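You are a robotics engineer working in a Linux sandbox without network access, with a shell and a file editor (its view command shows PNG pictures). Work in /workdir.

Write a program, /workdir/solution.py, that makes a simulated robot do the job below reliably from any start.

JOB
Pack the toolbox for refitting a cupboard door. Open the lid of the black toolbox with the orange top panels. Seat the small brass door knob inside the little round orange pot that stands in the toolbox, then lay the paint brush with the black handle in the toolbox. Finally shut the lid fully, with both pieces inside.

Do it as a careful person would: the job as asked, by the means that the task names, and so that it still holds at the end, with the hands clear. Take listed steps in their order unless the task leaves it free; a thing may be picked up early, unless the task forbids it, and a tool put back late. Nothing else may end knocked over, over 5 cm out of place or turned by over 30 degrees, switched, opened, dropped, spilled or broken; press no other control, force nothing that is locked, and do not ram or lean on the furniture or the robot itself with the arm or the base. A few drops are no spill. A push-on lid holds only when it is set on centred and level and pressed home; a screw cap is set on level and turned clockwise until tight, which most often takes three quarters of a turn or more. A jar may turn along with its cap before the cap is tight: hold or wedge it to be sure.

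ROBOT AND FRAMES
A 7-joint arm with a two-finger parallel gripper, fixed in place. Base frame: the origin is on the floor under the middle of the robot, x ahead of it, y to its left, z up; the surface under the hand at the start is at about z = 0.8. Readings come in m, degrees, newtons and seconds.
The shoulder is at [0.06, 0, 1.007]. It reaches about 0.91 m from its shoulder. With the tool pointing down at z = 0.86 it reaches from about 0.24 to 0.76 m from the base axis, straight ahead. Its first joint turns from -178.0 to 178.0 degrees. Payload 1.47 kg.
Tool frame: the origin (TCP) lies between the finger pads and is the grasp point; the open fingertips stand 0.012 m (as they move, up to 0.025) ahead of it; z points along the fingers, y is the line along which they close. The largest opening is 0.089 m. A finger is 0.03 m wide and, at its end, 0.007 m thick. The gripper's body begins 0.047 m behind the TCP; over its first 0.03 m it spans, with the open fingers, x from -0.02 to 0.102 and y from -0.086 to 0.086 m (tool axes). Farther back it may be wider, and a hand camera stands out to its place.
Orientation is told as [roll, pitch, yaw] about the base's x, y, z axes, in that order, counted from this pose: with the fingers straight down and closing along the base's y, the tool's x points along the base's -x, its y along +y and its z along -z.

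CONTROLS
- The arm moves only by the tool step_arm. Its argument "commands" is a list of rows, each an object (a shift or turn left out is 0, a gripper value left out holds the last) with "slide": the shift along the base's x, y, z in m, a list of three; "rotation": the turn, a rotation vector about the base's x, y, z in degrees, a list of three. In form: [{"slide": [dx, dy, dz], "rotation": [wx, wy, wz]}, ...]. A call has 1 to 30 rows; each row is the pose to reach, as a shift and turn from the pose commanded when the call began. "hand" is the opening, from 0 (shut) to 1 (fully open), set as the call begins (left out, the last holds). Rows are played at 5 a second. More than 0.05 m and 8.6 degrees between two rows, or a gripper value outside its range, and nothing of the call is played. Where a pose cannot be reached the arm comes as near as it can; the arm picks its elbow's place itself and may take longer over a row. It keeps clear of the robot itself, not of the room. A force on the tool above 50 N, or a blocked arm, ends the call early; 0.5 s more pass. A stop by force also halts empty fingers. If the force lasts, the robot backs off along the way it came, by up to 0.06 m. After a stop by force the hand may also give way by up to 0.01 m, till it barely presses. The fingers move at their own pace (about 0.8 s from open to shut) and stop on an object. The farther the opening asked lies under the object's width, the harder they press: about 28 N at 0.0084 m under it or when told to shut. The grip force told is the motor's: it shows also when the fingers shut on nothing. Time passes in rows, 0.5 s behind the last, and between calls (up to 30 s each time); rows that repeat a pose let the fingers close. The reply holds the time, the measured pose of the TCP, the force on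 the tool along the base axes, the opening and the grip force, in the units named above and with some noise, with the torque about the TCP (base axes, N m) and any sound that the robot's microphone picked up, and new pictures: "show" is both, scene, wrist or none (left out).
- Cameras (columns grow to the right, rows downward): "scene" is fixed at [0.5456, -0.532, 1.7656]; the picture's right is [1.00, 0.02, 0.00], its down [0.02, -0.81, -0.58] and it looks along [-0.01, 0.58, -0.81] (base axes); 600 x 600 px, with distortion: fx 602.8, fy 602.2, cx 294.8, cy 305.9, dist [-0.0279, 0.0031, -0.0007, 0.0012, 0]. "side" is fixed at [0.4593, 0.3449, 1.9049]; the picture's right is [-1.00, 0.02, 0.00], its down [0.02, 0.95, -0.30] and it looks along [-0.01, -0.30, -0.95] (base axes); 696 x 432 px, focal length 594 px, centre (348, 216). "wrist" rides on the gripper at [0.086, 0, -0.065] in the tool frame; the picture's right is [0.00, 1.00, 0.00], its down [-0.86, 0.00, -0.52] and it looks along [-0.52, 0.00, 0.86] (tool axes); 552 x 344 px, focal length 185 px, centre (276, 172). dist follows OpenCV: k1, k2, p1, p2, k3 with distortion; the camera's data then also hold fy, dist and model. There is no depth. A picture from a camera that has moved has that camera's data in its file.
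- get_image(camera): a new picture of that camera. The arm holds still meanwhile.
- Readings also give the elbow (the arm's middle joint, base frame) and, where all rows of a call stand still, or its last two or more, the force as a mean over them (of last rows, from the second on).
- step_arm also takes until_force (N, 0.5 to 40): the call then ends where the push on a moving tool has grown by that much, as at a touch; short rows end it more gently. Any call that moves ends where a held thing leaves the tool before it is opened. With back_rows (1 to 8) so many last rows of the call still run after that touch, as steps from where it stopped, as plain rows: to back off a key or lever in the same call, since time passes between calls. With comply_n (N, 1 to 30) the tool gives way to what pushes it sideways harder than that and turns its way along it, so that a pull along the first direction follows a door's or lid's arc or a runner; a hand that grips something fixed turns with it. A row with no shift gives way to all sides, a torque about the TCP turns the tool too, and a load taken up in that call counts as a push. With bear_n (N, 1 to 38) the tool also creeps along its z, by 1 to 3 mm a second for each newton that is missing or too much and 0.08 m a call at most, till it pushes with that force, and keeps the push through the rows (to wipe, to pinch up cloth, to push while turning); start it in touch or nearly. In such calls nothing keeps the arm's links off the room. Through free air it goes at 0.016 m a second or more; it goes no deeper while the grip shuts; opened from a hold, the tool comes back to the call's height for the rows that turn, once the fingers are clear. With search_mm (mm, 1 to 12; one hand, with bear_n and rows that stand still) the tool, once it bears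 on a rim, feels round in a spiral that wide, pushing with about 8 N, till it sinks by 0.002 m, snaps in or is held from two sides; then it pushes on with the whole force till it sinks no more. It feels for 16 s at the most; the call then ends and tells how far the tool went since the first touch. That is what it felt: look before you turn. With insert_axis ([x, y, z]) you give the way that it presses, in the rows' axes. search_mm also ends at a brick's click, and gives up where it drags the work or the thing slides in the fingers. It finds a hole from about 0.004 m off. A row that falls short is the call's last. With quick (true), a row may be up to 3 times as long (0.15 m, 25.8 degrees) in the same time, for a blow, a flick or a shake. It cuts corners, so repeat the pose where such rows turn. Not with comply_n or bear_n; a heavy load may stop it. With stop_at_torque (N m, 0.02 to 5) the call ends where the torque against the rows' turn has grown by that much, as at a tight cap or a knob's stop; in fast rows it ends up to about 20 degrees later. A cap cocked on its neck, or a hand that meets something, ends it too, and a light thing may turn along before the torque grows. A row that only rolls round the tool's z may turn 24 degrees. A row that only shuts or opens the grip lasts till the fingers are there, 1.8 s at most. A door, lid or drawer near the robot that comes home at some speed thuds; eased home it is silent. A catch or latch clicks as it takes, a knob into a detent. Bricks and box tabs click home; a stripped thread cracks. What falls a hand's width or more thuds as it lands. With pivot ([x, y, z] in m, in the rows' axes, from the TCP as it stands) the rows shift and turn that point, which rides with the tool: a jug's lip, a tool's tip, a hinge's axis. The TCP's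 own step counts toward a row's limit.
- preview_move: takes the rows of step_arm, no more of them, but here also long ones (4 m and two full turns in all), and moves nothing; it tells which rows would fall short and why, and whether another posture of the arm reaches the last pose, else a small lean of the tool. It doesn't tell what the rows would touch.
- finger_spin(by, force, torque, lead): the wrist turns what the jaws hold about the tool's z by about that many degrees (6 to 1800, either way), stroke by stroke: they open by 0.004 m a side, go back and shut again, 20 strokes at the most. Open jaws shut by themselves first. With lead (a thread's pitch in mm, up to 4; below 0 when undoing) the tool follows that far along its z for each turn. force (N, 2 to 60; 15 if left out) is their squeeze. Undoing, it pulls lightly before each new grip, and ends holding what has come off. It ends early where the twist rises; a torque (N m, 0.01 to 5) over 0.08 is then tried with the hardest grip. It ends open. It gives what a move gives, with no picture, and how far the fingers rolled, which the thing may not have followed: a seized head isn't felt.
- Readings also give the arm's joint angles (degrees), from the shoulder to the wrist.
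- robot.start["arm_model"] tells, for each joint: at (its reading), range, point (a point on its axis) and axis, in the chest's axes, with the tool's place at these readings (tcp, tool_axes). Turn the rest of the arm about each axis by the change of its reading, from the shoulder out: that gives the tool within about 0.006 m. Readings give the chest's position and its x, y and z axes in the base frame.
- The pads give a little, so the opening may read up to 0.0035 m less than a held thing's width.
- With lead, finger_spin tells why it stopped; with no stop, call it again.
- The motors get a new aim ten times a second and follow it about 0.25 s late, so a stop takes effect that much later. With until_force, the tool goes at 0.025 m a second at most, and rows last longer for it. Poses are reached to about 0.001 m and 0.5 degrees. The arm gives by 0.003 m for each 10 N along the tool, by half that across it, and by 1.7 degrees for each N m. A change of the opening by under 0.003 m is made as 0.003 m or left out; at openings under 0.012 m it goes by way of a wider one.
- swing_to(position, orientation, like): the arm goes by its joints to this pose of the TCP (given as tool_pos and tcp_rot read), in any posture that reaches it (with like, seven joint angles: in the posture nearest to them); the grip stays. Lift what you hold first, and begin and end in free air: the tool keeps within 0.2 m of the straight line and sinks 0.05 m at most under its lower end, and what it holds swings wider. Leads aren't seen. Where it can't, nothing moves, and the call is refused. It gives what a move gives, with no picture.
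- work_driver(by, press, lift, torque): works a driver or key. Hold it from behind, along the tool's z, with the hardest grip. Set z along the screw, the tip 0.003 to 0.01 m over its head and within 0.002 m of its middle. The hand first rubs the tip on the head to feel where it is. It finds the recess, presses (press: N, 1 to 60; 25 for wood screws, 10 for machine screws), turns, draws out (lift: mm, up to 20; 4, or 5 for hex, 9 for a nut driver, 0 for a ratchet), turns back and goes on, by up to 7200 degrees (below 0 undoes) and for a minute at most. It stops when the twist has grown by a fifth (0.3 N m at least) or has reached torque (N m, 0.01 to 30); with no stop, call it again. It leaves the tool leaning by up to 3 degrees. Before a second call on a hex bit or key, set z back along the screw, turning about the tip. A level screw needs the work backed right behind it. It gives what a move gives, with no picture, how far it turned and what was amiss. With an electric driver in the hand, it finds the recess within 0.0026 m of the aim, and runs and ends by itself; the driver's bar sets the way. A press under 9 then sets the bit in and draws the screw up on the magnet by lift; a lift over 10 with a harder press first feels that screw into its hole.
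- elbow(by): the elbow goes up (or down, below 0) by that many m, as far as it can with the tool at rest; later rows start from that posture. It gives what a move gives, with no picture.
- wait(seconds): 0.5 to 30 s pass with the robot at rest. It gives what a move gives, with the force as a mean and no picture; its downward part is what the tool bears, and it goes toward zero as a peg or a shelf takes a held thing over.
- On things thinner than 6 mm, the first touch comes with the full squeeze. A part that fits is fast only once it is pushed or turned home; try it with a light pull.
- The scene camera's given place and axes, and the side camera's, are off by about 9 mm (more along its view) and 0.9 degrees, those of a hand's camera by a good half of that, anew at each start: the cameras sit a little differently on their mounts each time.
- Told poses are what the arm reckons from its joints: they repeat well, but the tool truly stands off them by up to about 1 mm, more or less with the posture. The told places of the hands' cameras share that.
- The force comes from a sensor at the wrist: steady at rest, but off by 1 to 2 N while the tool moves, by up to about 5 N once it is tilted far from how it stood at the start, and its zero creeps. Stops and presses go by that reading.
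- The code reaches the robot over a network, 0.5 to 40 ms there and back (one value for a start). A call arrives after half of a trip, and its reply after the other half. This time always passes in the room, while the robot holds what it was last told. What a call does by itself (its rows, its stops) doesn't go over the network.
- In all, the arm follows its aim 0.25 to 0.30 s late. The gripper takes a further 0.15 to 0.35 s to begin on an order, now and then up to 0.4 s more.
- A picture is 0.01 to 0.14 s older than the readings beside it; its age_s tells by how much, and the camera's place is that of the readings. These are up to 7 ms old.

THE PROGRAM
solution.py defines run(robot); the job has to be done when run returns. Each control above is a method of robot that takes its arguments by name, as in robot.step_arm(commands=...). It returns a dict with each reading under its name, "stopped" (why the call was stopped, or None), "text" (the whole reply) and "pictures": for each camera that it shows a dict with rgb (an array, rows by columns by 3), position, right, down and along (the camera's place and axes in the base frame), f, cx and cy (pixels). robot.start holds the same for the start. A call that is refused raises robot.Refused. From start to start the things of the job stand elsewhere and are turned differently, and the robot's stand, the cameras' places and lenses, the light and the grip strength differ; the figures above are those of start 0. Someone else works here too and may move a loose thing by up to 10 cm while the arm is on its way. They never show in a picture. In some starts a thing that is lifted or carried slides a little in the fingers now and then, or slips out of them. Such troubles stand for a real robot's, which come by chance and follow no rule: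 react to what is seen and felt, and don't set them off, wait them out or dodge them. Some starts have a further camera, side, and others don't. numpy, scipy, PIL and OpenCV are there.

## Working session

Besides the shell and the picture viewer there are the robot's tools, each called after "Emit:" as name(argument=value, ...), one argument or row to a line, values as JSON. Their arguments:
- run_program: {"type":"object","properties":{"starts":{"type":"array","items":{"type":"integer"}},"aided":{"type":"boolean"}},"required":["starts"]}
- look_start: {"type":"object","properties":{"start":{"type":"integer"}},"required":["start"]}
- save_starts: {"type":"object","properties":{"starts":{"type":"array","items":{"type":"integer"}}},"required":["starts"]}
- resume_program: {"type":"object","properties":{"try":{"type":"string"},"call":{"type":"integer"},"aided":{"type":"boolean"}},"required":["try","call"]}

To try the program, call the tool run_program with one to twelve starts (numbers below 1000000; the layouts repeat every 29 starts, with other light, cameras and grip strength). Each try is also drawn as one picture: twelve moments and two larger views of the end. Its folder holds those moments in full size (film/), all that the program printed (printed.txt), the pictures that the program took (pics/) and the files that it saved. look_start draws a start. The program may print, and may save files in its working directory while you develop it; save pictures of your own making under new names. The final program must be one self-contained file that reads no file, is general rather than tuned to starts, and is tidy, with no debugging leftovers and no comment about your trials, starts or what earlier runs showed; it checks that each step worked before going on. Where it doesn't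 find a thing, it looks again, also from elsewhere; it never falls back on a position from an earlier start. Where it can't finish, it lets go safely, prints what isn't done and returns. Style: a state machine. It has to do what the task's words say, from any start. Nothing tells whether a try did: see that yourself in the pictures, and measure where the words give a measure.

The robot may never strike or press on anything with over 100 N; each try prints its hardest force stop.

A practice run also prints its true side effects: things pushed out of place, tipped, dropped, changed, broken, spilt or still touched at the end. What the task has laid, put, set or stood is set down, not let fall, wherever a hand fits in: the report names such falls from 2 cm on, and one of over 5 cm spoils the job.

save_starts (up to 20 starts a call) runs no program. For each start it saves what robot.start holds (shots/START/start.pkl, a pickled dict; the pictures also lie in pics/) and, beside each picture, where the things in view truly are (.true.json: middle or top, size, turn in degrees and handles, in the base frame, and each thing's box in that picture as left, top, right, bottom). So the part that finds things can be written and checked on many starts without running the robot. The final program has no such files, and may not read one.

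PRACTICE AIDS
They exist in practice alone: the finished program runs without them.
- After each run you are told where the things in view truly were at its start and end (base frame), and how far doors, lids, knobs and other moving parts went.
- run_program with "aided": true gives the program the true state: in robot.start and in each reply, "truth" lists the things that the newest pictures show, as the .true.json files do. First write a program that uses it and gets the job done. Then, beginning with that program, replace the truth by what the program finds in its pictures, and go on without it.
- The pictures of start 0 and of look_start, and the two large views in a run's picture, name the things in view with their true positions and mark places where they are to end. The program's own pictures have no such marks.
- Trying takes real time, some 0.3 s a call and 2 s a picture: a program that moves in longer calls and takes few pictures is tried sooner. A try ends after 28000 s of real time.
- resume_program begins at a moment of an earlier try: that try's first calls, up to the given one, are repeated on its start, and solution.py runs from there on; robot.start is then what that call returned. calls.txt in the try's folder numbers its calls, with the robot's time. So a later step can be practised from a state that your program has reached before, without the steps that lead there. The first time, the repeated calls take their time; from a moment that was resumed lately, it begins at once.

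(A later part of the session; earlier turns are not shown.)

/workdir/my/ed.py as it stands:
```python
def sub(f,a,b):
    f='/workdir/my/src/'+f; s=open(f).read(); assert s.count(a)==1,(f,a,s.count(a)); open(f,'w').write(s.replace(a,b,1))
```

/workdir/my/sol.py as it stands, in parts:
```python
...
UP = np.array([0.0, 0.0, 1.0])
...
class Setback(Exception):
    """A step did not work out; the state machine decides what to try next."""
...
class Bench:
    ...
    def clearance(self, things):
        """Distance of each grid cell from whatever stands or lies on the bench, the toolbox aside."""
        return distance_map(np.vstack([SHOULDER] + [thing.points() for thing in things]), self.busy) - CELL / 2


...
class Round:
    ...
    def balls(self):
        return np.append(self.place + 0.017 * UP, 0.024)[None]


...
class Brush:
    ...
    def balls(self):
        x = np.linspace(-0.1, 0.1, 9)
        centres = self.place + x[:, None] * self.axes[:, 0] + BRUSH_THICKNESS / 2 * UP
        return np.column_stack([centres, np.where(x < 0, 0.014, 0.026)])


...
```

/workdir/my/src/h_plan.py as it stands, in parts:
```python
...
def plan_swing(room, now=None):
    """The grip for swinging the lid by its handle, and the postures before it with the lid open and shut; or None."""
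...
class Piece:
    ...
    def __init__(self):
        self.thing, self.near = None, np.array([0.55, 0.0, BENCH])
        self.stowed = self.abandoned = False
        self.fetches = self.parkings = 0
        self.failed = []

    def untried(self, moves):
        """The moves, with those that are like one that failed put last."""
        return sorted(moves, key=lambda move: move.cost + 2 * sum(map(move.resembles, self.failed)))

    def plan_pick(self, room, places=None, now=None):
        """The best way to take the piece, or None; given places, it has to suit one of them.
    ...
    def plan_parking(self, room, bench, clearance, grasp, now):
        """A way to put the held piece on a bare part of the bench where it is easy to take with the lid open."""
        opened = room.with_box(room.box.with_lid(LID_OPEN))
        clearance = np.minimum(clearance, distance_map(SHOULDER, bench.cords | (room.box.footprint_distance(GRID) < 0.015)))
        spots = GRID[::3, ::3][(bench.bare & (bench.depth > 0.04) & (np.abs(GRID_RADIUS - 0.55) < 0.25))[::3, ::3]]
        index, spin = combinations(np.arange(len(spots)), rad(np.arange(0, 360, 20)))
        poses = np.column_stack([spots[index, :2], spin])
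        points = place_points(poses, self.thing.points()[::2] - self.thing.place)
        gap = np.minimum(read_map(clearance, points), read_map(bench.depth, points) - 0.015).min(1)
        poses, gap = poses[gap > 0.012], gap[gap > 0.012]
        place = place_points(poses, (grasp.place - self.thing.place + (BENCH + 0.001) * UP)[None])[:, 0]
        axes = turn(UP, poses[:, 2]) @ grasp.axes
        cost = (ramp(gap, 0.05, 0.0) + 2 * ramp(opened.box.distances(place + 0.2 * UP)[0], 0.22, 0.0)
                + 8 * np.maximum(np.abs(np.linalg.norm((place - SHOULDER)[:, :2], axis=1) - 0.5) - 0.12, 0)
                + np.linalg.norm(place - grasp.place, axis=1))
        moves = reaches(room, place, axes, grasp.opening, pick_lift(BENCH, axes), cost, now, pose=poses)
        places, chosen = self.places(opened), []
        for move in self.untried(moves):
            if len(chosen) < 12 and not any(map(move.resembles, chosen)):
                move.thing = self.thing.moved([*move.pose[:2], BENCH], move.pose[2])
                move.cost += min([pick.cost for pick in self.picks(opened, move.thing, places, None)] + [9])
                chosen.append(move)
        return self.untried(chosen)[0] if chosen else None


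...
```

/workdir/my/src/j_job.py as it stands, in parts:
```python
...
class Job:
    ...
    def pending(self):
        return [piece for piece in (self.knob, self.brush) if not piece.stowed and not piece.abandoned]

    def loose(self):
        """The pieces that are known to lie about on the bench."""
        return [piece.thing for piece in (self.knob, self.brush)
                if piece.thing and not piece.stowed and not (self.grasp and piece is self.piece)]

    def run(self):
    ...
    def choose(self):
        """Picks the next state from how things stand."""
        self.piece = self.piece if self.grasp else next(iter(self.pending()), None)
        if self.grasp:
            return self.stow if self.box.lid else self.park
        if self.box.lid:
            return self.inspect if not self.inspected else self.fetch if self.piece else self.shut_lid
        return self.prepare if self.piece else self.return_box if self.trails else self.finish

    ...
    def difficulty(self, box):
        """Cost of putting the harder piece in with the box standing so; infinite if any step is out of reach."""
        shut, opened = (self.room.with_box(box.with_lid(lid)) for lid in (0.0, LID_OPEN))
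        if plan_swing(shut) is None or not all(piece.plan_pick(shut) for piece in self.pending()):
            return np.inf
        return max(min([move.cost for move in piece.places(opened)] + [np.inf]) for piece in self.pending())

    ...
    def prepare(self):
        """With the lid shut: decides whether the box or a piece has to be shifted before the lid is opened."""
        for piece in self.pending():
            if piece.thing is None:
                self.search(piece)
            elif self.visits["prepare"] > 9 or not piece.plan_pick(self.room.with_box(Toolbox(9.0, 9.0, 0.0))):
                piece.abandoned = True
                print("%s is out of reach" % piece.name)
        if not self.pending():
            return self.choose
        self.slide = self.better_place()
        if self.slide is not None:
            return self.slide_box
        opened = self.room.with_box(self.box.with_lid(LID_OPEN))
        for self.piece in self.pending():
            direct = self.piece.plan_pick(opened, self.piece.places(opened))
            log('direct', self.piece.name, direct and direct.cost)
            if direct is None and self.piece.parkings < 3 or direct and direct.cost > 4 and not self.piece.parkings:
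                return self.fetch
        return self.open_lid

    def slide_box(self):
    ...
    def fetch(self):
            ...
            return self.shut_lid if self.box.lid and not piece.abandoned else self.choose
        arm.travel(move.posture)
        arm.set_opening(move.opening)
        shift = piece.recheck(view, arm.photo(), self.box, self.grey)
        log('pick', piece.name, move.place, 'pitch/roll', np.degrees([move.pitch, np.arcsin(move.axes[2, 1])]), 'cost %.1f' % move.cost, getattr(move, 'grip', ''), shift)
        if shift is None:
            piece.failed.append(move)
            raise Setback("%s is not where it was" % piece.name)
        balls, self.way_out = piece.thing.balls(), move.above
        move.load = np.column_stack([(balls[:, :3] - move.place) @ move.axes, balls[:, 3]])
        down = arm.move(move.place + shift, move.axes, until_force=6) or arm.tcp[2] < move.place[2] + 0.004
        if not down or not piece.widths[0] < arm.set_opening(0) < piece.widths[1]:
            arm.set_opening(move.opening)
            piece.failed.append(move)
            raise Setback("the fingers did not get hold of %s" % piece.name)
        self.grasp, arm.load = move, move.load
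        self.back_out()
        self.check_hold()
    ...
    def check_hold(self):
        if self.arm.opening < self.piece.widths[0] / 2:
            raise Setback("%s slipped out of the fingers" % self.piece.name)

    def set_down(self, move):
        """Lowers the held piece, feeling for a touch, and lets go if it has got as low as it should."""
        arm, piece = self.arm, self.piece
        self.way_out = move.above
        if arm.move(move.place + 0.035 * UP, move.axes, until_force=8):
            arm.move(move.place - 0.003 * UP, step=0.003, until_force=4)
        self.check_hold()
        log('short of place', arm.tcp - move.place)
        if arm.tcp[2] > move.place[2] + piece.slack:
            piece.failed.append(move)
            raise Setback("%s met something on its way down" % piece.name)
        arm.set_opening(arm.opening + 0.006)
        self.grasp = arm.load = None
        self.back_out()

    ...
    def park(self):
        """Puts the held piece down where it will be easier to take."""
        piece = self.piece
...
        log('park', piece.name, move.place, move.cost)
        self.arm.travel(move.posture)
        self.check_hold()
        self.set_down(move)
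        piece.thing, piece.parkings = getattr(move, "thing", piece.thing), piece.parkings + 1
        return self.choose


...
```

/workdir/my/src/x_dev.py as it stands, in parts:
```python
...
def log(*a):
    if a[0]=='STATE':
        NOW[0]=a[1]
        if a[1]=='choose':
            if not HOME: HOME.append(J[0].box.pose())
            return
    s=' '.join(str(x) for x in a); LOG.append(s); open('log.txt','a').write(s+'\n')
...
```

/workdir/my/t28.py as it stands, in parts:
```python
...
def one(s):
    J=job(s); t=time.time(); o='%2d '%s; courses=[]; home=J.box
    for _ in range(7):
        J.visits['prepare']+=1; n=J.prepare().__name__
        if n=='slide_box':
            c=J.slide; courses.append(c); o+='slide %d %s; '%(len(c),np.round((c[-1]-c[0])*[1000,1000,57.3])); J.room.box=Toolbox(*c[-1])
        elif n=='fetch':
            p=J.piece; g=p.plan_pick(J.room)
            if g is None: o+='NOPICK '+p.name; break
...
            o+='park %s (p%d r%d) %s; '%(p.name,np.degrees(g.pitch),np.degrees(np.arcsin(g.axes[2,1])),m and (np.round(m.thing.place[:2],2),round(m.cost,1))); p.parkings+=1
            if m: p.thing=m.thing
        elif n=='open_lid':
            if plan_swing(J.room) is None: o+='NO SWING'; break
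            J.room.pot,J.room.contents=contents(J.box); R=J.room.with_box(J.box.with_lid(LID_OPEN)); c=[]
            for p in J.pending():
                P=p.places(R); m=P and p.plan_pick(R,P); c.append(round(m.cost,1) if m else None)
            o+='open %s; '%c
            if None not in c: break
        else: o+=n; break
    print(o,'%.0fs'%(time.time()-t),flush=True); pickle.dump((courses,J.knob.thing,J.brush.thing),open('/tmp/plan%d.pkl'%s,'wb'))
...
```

View /workdir/my/v.png

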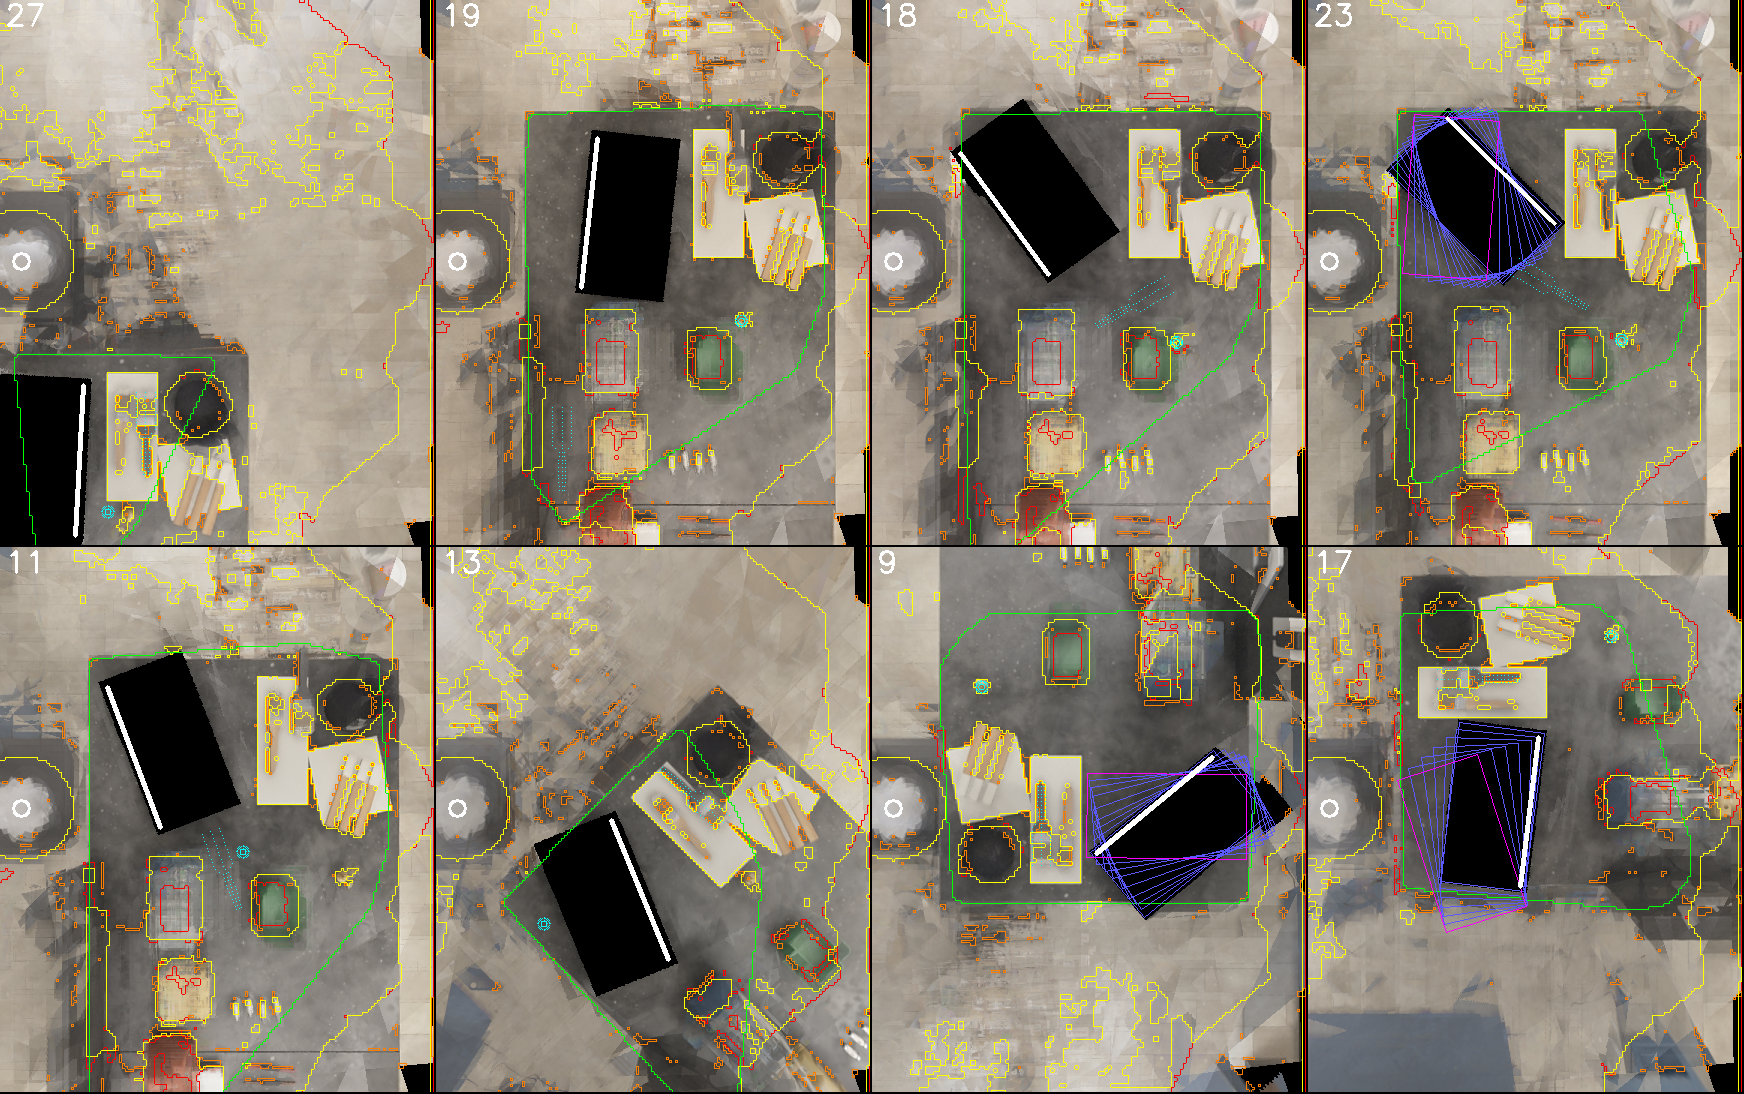

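```bash
cd /workdir/my; python - <<'EOF'
from ed import sub
sub('h_plan.py','''        self.fetches = self.parkings = 0
''','''        self.fetches, self.parkings_left = 0, 2
''')
sub('h_plan.py','''        """A way to put the held piece on a bare part of the bench where it is easy to take with the lid open."""''','''        """A way to put the piece, so held, on a bare part of the bench where it can be taken with the lid open."""''')
sub('h_plan.py','''move.thing, places, None)] + [9])
                chosen.append(move)
        return self.untried(chosen)[0] if chosen else None
''','''move.thing, places, None)] + [np.inf])
                chosen.append(move)
        return next((move for move in self.untried(chosen) if np.isfinite(move.cost)), None)
''')
sub('j_job.py','''        if plan_swing(shut) is None or not all(piece.plan_pick(shut) for piece in self.pending()):
            return np.inf
''','''        if not plan_swing(shut) or not all(piece.plan_pick(shut if piece.parkings_left else opened) for piece in self.pending()):
            return np.inf
''')
sub('j_job.py','''            if direct is None and self.piece.parkings < 3 or direct and direct.cost > 4 and not self.piece.parkings:
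                return self.fetch
        return self.open_lid
''','''            if self.piece.parkings_left and (direct is None or direct.cost > 4):
                grasp = self.piece.plan_pick(self.room)
                if grasp and self.parking(grasp):
                    return self.fetch
                self.piece.parkings_left = 0
                return self.prepare
        return self.open_lid

    def parking(self, grasp):
        others = [thing for thing in self.loose() if thing is not self.piece.thing]
        return self.piece.plan_parking(self.room, self.bench, self.bench.clearance(others), grasp, self.arm.q)
''')
sub('j_job.py','''        return [piece.thing for piece in (self.knob, self.brush)
                if piece.thing and not piece.stowed and not (self.grasp and piece is self.piece)]
''','''        return [piece.thing for piece in (self.knob, self.brush) if piece.thing and not piece.stowed]
''')
sub('j_job.py','''        piece = self.piece
        move = piece.plan_parking(self.room, self.bench, self.bench.clearance(self.loose()), self.grasp, self.arm.q) or self.grasp
''','''        piece = self.piece
        move = self.parking(self.grasp) or self.grasp
''')
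sub('j_job.py','''        self.set_down(move)
        piece.thing, piece.parkings = getattr(move, "thing", piece.thing), piece.parkings + 1
''','''        self.set_down(move, must_touch=True)
        piece.thing, piece.parkings_left = move.thing, max(piece.parkings_left - 1, 0)
''')
sub('j_job.py','''        balls, self.way_out = piece.thing.balls(), move.above
''','''        balls, move.thing, self.way_out = piece.thing.balls(), piece.thing, move.above
''')
sub('j_job.py','''    def set_down(self, move):''','''    def set_down(self, move, must_touch=False):''')
sub('j_job.py','''            arm.move(move.place - 0.003 * UP, step=0.003, until_force=4)
        self.check_hold()
''','''            arm.move(move.place - (0.009 if must_touch else 0.003) * UP, step=0.003, until_force=4)
        self.check_hold()
''')
sub('j_job.py','''        if arm.tcp[2] > move.place[2] + piece.slack:
            piece.failed.append(move)
            raise Setback("%s met something on its way down" % piece.name)
''','''        if arm.tcp[2] > move.place[2] + piece.slack or must_touch and not arm.stopped:
            piece.failed.append(move)
            raise Setback("%s did not come down where it should" % piece.name)
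''')
EOF
python - <<'EOF'
s=open('/workdir/my/t28.py').read()
s=s.replace("J.grasp=g; m=p.plan_parking(J.room,J.bench,J.bench.clearance(J.loose()),g,J.arm.q); J.grasp=None","m=J.parking(g)").replace("p.parkings+=1","p.parkings_left-=1").replace("        else: o+=n; break","        elif n=='prepare': o+='again; '\n        else: o+=n; break")
open('/workdir/my/t28.py','w').write(s)
EOF
./mk.sh;  export OMP_NUM_THREADS=1 OPENBLAS_NUM_THREADS=1; timeout 570 python t28.py 27 13 2>&1 | sed 's/np.float64//g' | tail
```

```text
27 again; slide 3 [ 16. -32.   0.]; open [(2.0), (1.4)];  25s
13 park the knob (p29 r0) (array([ 0.29, -0.31]), (2.0)); open [(0.1), (1.0)];  26s
```

Emit:
run_program(
  starts=[145,162,146,158],
  aided=true,
)

```text
start 145: the program ran to its end; ended at 324 s after 216 calls; force stops 0; side effects: none; picture: runs/019_start145/film.png
truly, at the start (base frame, m): toolbox lid middle [0.685, -0.025, 0.935], turned to -0.0 degrees (shut 0.0, open 105.0); cupboard knob middle [0.334, 0.272, 0.817], turned 109.0 degrees; paint brush middle [0.455, -0.041, 0.808], turned -88.0 degrees; toolbox middle [0.685, -0.025, 0.857], turned -90.0 degrees
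truly, at the end (base frame, m): toolbox lid middle [0.687, -0.024, 0.935], turned to -0.0 degrees (shut 0.0, open 105.0); cupboard knob middle [0.674, -0.152, 0.827], turned -123.0 degrees; paint brush middle [0.735, 0.026, 0.814], turned 81.0 degrees; toolbox middle [0.687, -0.024, 0.857], turned -91.0 degrees; paint brush middle [0.519, -0.051, 0.808], turned -92.0 degrees; paper strip middle [0.492, -0.03, 0.8], its own corners [[0.558, 0.14, 0.8], [0.423, 0.139, 0.8], [0.426, -0.201, 0.8], [0.561, -0.2, 0.8]], 100% lying open; ultrasonic bath start button middle [0.77, 0.313, 0.881], slid to -0.0 (shut 0.0, open 0.004)
truly, parts that move: toolbox lid turns from 0 (shut) to 105 (open) degrees: -0 at the start, -0 to 105 on the way, -0 at the end; ultrasonic bath start button slides from 0 (shut) to 4 (open) mm: -0 at the start, -0 to -0 on the way, -0 at the end; fuse tester switch turns from 0 (shut) to 56 (open) degrees: -0 at the start, -0 to -0 on the way, -0 at the end
The toolbox is packed and shut.
625 s real, 324 sim

start 162: the program ran to its end; ended at 278 s after 179 calls; force stops 0; side effects: none; picture: runs/019_start162/film.png
truly, at the start (base frame, m): toolbox lid middle [0.495, 0.003, 0.935], turned to -0.0 degrees (shut 0.0, open 105.0); cupboard knob middle [0.814, 0.458, 0.817], turned 165.0 degrees; paint brush middle [0.459, 0.345, 0.808], turned -178.0 degrees; toolbox middle [0.495, 0.003, 0.857], turned -97.0 degrees
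truly, at the end (base frame, m): toolbox lid middle [0.494, 0.0, 0.935], turned to -0.0 degrees (shut 0.0, open 105.0); cupboard knob middle [0.469, -0.108, 0.827], turned 64.0 degrees; paint brush middle [0.546, 0.017, 0.814], turned 76.0 degrees; toolbox middle [0.495, 0.0, 0.857], turned -97.0 degrees
truly, parts that move: toolbox lid turns from 0 (shut) to 105 (open) degrees: -0 at the start, -0 to 105 on the way, -0 at the end; ultrasonic bath start button slides from 0 (shut) to 4 (open) mm: -0 at the start, -0 to -0 on the way, -0 at the end; fuse tester switch turns from 0 (shut) to 56 (open) degrees: -0 at the start, -0 to -0 on the way, -0 at the end
The toolbox is packed and shut.
512 s real, 278 sim

start 146: the program ran to its end; ended at 278 s after 180 calls; force stops 0; side effects: none; picture: runs/019_start146/film.png
truly, at the start (base frame, m): toolbox lid middle [0.798, -0.053, 0.935], turned to -0.0 degrees (shut 0.0, open 105.0); cupboard knob middle [0.373, 0.373, 0.817], turned 18.0 degrees; paint brush middle [0.455, -0.041, 0.808], turned -88.0 degrees; toolbox middle [0.798, -0.053, 0.857], turned 90.0 degrees
truly, at the end (base frame, m): toolbox lid middle [0.796, -0.06, 0.935], turned to -0.0 degrees (shut 0.0, open 105.0); cupboard knob middle [0.796, 0.065, 0.827], turned -27.0 degrees; paint brush middle [0.742, -0.036, 0.814], turned -90.0 degrees; toolbox middle [0.796, -0.06, 0.857], turned 91.0 degrees; ultrasonic bath start button middle [0.77, 0.313, 0.881], slid to -0.0 (shut 0.0, open 0.004); paint brush middle [0.52, -0.051, 0.808], turned -93.0 degrees; paper strip middle [0.493, -0.03, 0.8], its own corners [[0.561, 0.14, 0.8], [0.426, 0.14, 0.8], [0.425, -0.2, 0.8], [0.56, -0.2, 0.8]], 100% lying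 open
truly, parts that move: toolbox lid turns from 0 (shut) to 105 (open) degrees: -0 at the start, -0 to 105 on the way, -0 at the end; ultrasonic bath start button slides from 0 (shut) to 4 (open) mm: -0 at the start, -0 to -0 on the way, -0 at the end; fuse tester switch turns from 0 (shut) to 56 (open) degrees: -0 at the start, -0 to -0 on the way, -0 at the end
The toolbox is packed and shut.
532 s real, 278 sim

start 158: the program ran to its end; ended at 284 s after 163 calls; force stops 0; side effects: none; picture: runs/019_start158/film.png
truly, at the start (base frame, m): toolbox lid middle [0.456, -0.256, 0.935], turned to -0.0 degrees (shut 0.0, open 105.0); cupboard knob middle [0.838, -0.188, 0.817], turned 172.0 degrees; paint brush middle [0.687, 0.033, 0.808], turned -41.0 degrees; toolbox middle [0.456, -0.255, 0.857], turned -68.0 degrees
truly, at the end (base frame, m): toolbox lid middle [0.456, -0.256, 0.935], turned to -0.0 degrees (shut 0.0, open 105.0); cupboard knob middle [0.497, -0.378, 0.827], turned -141.0 degrees; paint brush middle [0.483, -0.192, 0.814], turned 106.0 degrees; toolbox middle [0.457, -0.256, 0.857], turned -68.0 degrees; paint brush middle [0.657, -0.049, 0.808], turned 132.0 degrees
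truly, parts that move: toolbox lid turns from 0 (shut) to 105 (open) degrees: -0 at the start, -0 to 105 on the way, -0 at the end; ultrasonic bath start button slides from 0 (shut) to 4 (open) mm: -0 at the start, -0 to -0 on the way, -0 at the end
fetch: the brush is not where it was
The toolbox is packed and shut.
512 s real, 284 sim
```

```bash
cd /workdir/runs; cat > /workdir/my/lg.sh <<'EOF'
#!/bin/sh
for d in "$@"; do echo "== $d"; grep -vE "photo|^    |^  #" $d/log.txt | sed 's/array//g; s/np.float64//g; s/^STATE /> /' | cut -c1-150 | tr -s ' ' | awk '/^> /{printf "%s ", $2":"; next}{print}'; echo; grep -E "heard|REFUSED|left the tool|above 50|blocked" $d/log.txt | cut -c1-160; done
EOF
chmod +x /workdir/my/lg.sh; /workdir/my/lg.sh 019_start145 019_start158; grep -E "^    " 019_start145/log.txt | head -32 | tr -s ' '
```

```text
== 019_start145
survey: prepare: slide_box: drag 20 [ 0.685 -0.025 4.713] [ 0.797 -0.025 6.284] [ 0. 0. 30. 0. 0.]
locate_box: located (([ 0.001, 0. , -0. ]), (-0.25657549943760427))
prepare: direct the knob 0.0
direct the brush 0.0
open_lid: grip [ 0. 0. 42. 0. 0.]
inspect: pot [ 0.125 -0.007 0.806] True share 0.0 brush False
fetch: search the knob [0.333 0.273 0.8 ] (([0.335, 0.273, 0.8 ]), None)
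pick the knob [0.343 0.269 0.844] pitch/roll [30. 0.] cost 1.1 [-0. -0. 0.]
stow: stow the knob [42. 0.] pot shift None
short of place [-0. 0. -0.003]
inspect: pot [ 0.123 -0.008 0.806] True share 0.6028168 brush False
fetch: search the brush [ 0.453 -0.042 0.8 ] (([ 0.454, -0.04 , 0.8 ]), None)
pick the brush [ 0.453 -0.008 0.828] pitch/roll [10. 0.] cost 0.6 1 [0. 0. 0.]
stow: stow the brush [-0.05 0.048 3.019] [ 10. -14.] pot shift [-0.003 0.001 -0. ]
short of place [0. 0. 0.]
inspect: pot [ 0.123 -0.008 0.806] True share 0.6225865 brush False
fetch: search the brush [0.777 0.014 0.806] (([0.746, 0.024, 0.806]), None)
pick the brush [0.776 0.013 0.839] pitch/roll [ 10. -16.] cost 1.3 1 [0. 0. 0.]
stow: stow the brush [-0.05 0.048 3.019] [ 10. -14.] pot shift [-0.002 0.001 -0. ]
short of place [ 0. 0. -0.003]
inspect: pot [ 0.123 -0.008 0.806] True share 0.58967376 brush True
shut_lid: grip [ 0. 0. 42. 0. 0.]
locate_box: located (([0., 0., 0.]), (-0.04982426608434218))
return_box: drag 20 [ 0.797 -0.025 6.295] [ 0.685 -0.025 4.713] [ 0. 0. 30. 15. 0.]
locate_box: located (([ 0.002, 0.001, -0.006]), (-0.21581729857503187))
return_box: finish: 
== 019_start158
survey: prepare: direct the knob None
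fetch: search the knob [ 0.84 -0.189 0.8 ] (([ 0.84, -0.19, 0.8 ]), None)
pick the knob [ 0.832 -0.192 0.844] pitch/roll [30. 0.] cost 0.2 [-0.002 -0. 0. ]
park: park the knob [ 0.29 -0.316 0.845] 1.9753993104937546
short of place [ 0. -0.001 -0.001]
prepare: direct the knob 0.0
direct the brush 0.6291831086388107
open_lid: grip [ 0. 0. 54. 0. 0.]
inspect: pot [ 0.127 -0.006 0.806] True share 0.0 brush False
fetch: search the knob [ 0.292 -0.308 0.8 ] (([ 0.294, -0.309, 0.8 ]), None)
pick the knob [ 0.294 -0.309 0.847] pitch/roll [0. 0.] cost 0.2 [-0.001 0.004 0. ]
stow: stow the knob [0. 0.] pot shift [0.001 0.005 0. ]
short of place [ 0.001 -0. -0.002]
inspect: pot [ 0.128 -0.007 0.806] True share 0.8990527 brush False
fetch: search the brush [0.687 0.033 0.8 ] (([0.687, 0.033, 0.8 ]), None)
pick the brush [0.621 0.092 0.828] pitch/roll [-10. 0.] cost 1.1 5 None
SETBACK fetch the brush is not where it was
recover: inspect: pot [ 0.127 -0.008 0.806] True share 0.90661347 brush False
fetch: search the brush [0.687 0.033 0.8 ] (([0.688, 0.033, 0.8 ]), None)
pick the brush [0.619 0.097 0.832] pitch/roll [20. 8.] cost 1.1 4 [0. 0. 0.]
stow: stow the brush [-0.05 0.048 3.019] [20. 7.] pot shift None
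short of place [ 0.001 0. -0.001]
inspect: pot [ 0.127 -0.007 0.806] True share 0.9085481 brush True
shut_lid: grip [ 0. 0. 54. 0. 0.]
locate_box: located (([ 0.001, -0. , 0. ]), (0.14899520298712474))
finish: 
 [271.272 270.823 0. 0. ] [-0.01, 0.0, -0.02]
 [275.022 274.672 0.45 0. ] [0.01, 0.04, -0.23]
 [280.022 279.623 0.799 0. ] [0.12, -0.04, -0.6]
 [285.022 284.35 1.198 0.573] [0.05, 0.01, -0.54]
 [290.022 289.435 1.871 1.337] [-0.12, -0.03, -0.83]
 [295.022 294.112 2.458 1.91 ] [0.27, 0.02, -0.72]
 [300.022 300.162 3.368 1.91 ] [-0.26, -0.06, -0.87]
 [305.022 305.212 3.228 1.91 ] [0.11, 0.03, -0.87]
 [310.022 309.962 3.039 1.91 ] [-0.3, -0.07, -0.8]
 [315.022 313.574 3.099 3.249] [0.3, 0.16, -0.77]
 [320.022 320.124 4.547 3.249] [0.08, 0.12, -0.71]
 [325.022 323.534 4.446 4.589] [-0.04, 0.03, -0.67]
 [330.022 332.197 5.934 2.675] [-0.14, -0.04, -0.67]
 [335.022 334.174 3.759 3.249] [-0.06, -0.01, -0.65]
 [340.022 340.598 4.607 2.675] [0.2, 0.28, -0.64]
 [345.022 344.574 4.032 3.249] [-0.06, 0.06, -0.66]
 [350.022 350.174 4.48 3.249] [-0.05, 0.03, -0.64]
 [355.022 354.724 4.329 3.249] [0.0, 0.07, -0.76]
 [360.022 360.697 4.627 2.675] [-0.04, 0.02, -0.59]
 [355.022 356.568 0. -0.573] [-0.16, 0.32, 0.68]
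 [350.022 352.522 -1.546 -2.675] [-0.07, 0.05, 0.68]
 [345.022 348.423 -4.046 -5.931] [-0.1, 0.08, 0.85]
 [345.022 348.421 -7.447 -8.627] [-0.18, 0.02, 1.23]
 [345.022 347.231 -10.846 -11.342] [-0.02, -0.17, 0.92]
 [340.022 341.147 -13.055 -12.709] [-0.09, -0.11, 0.84]
 [335.022 335.197 -14.181 -12.709] [-0.07, -0.25, 0.88]
 [330.022 329.412 -14.355 -12.122] [-0.13, -0.1, 0.9]
 [325.022 325.597 -13.746 -12.709] [-0.14, -0.19, 0.94]
 [320.022 320.734 -14.32 -13.493] [-0.19, -0.17, 0.83]
 [315.022 317.007 -15.033 -15.466] [-0.16, -0.1, 0.92]
 [310.022 310.946 -17.018 -16.26 ] [-0.32, -0.33, 0.99]
 [305.022 304.997 -17.942 -16.26 ] [-0.36, -0.29, 0.88]
```

View /workdir/runs/019_start145/film.png

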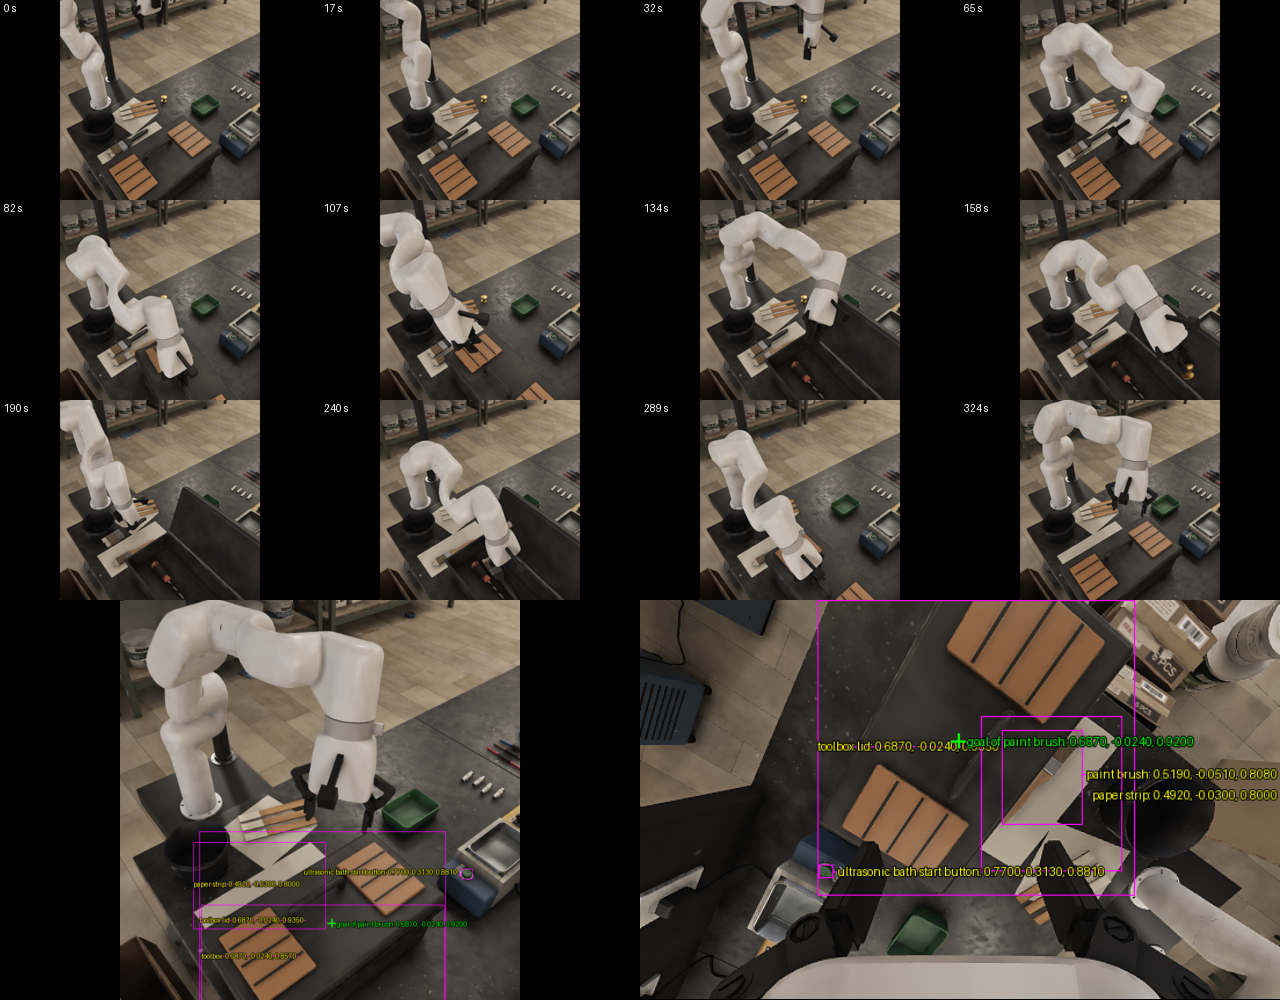

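```bash
cd /workdir/my; ls; wc -l src/*; cat mk.sh; cat lg.sh; cat ed.py
```

```text
__pycache__
armov.py
bad_loop.txt
bench.pkl
build.sh
c60.pkl
cal.pkl
dat.py
dry.py
ed.py
fit0.py
inside.txt
kin.py
kin0.py
lay.py
lg.sh
lib.py
m0.png
m1.png
m1.py
m2.png
mk.sh
sheet.py
sol.py
src
src_v1
st.pkl
st.py
stub.py
stub0.py
sw.pkl
sw.py
t1.py
t10.py
t11.py
t12.py
t13.py
t14.py
t15.py
t16.py
t17.py
t18.py
t19.py
t2.py
t20.py
t21.py
t22.py
t23.py
t24.py
t25.py
t26.py
t27.py
t28.py
t3.py
t4.py
t5.py
t6.py
t7.py
t8.py
t9.py
tab.pkl
truth.py
v.png
v1.png
v2.png
x17.pkl
  222 src/a_head.py
  240 src/b_world.py
  172 src/c_arm.py
  148 src/d_box.py
  128 src/e_room.py
  256 src/f_things.py
  287 src/h_plan.py
  416 src/j_job.py
   42 src/x_dev.py
 1911 total
#!/bin/sh
cd /workdir/my; cat src/[a-w]_*.py > sol.py; cat sol.py src/x_dev.py > /workdir/solution.py; python -m py_compile /workdir/solution.py
#!/bin/sh
for d in "$@"; do echo "== $d"; grep -vE "photo|^    |^  #" $d/log.txt | sed 's/array//g; s/np.float64//g; s/^STATE /> /' | cut -c1-150 | tr -s ' ' | awk '/^> /{printf "%s ", $2":"; next}{print}'; echo; grep -E "heard|REFUSED|left the tool|above 50|blocked" $d/log.txt | cut -c1-160; done
def sub(f,a,b):
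    f='/workdir/my/src/'+f; s=open(f).read(); assert s.count(a)==1,(f,a,s.count(a)); open(f,'w').write(s.replace(a,b,1))
```

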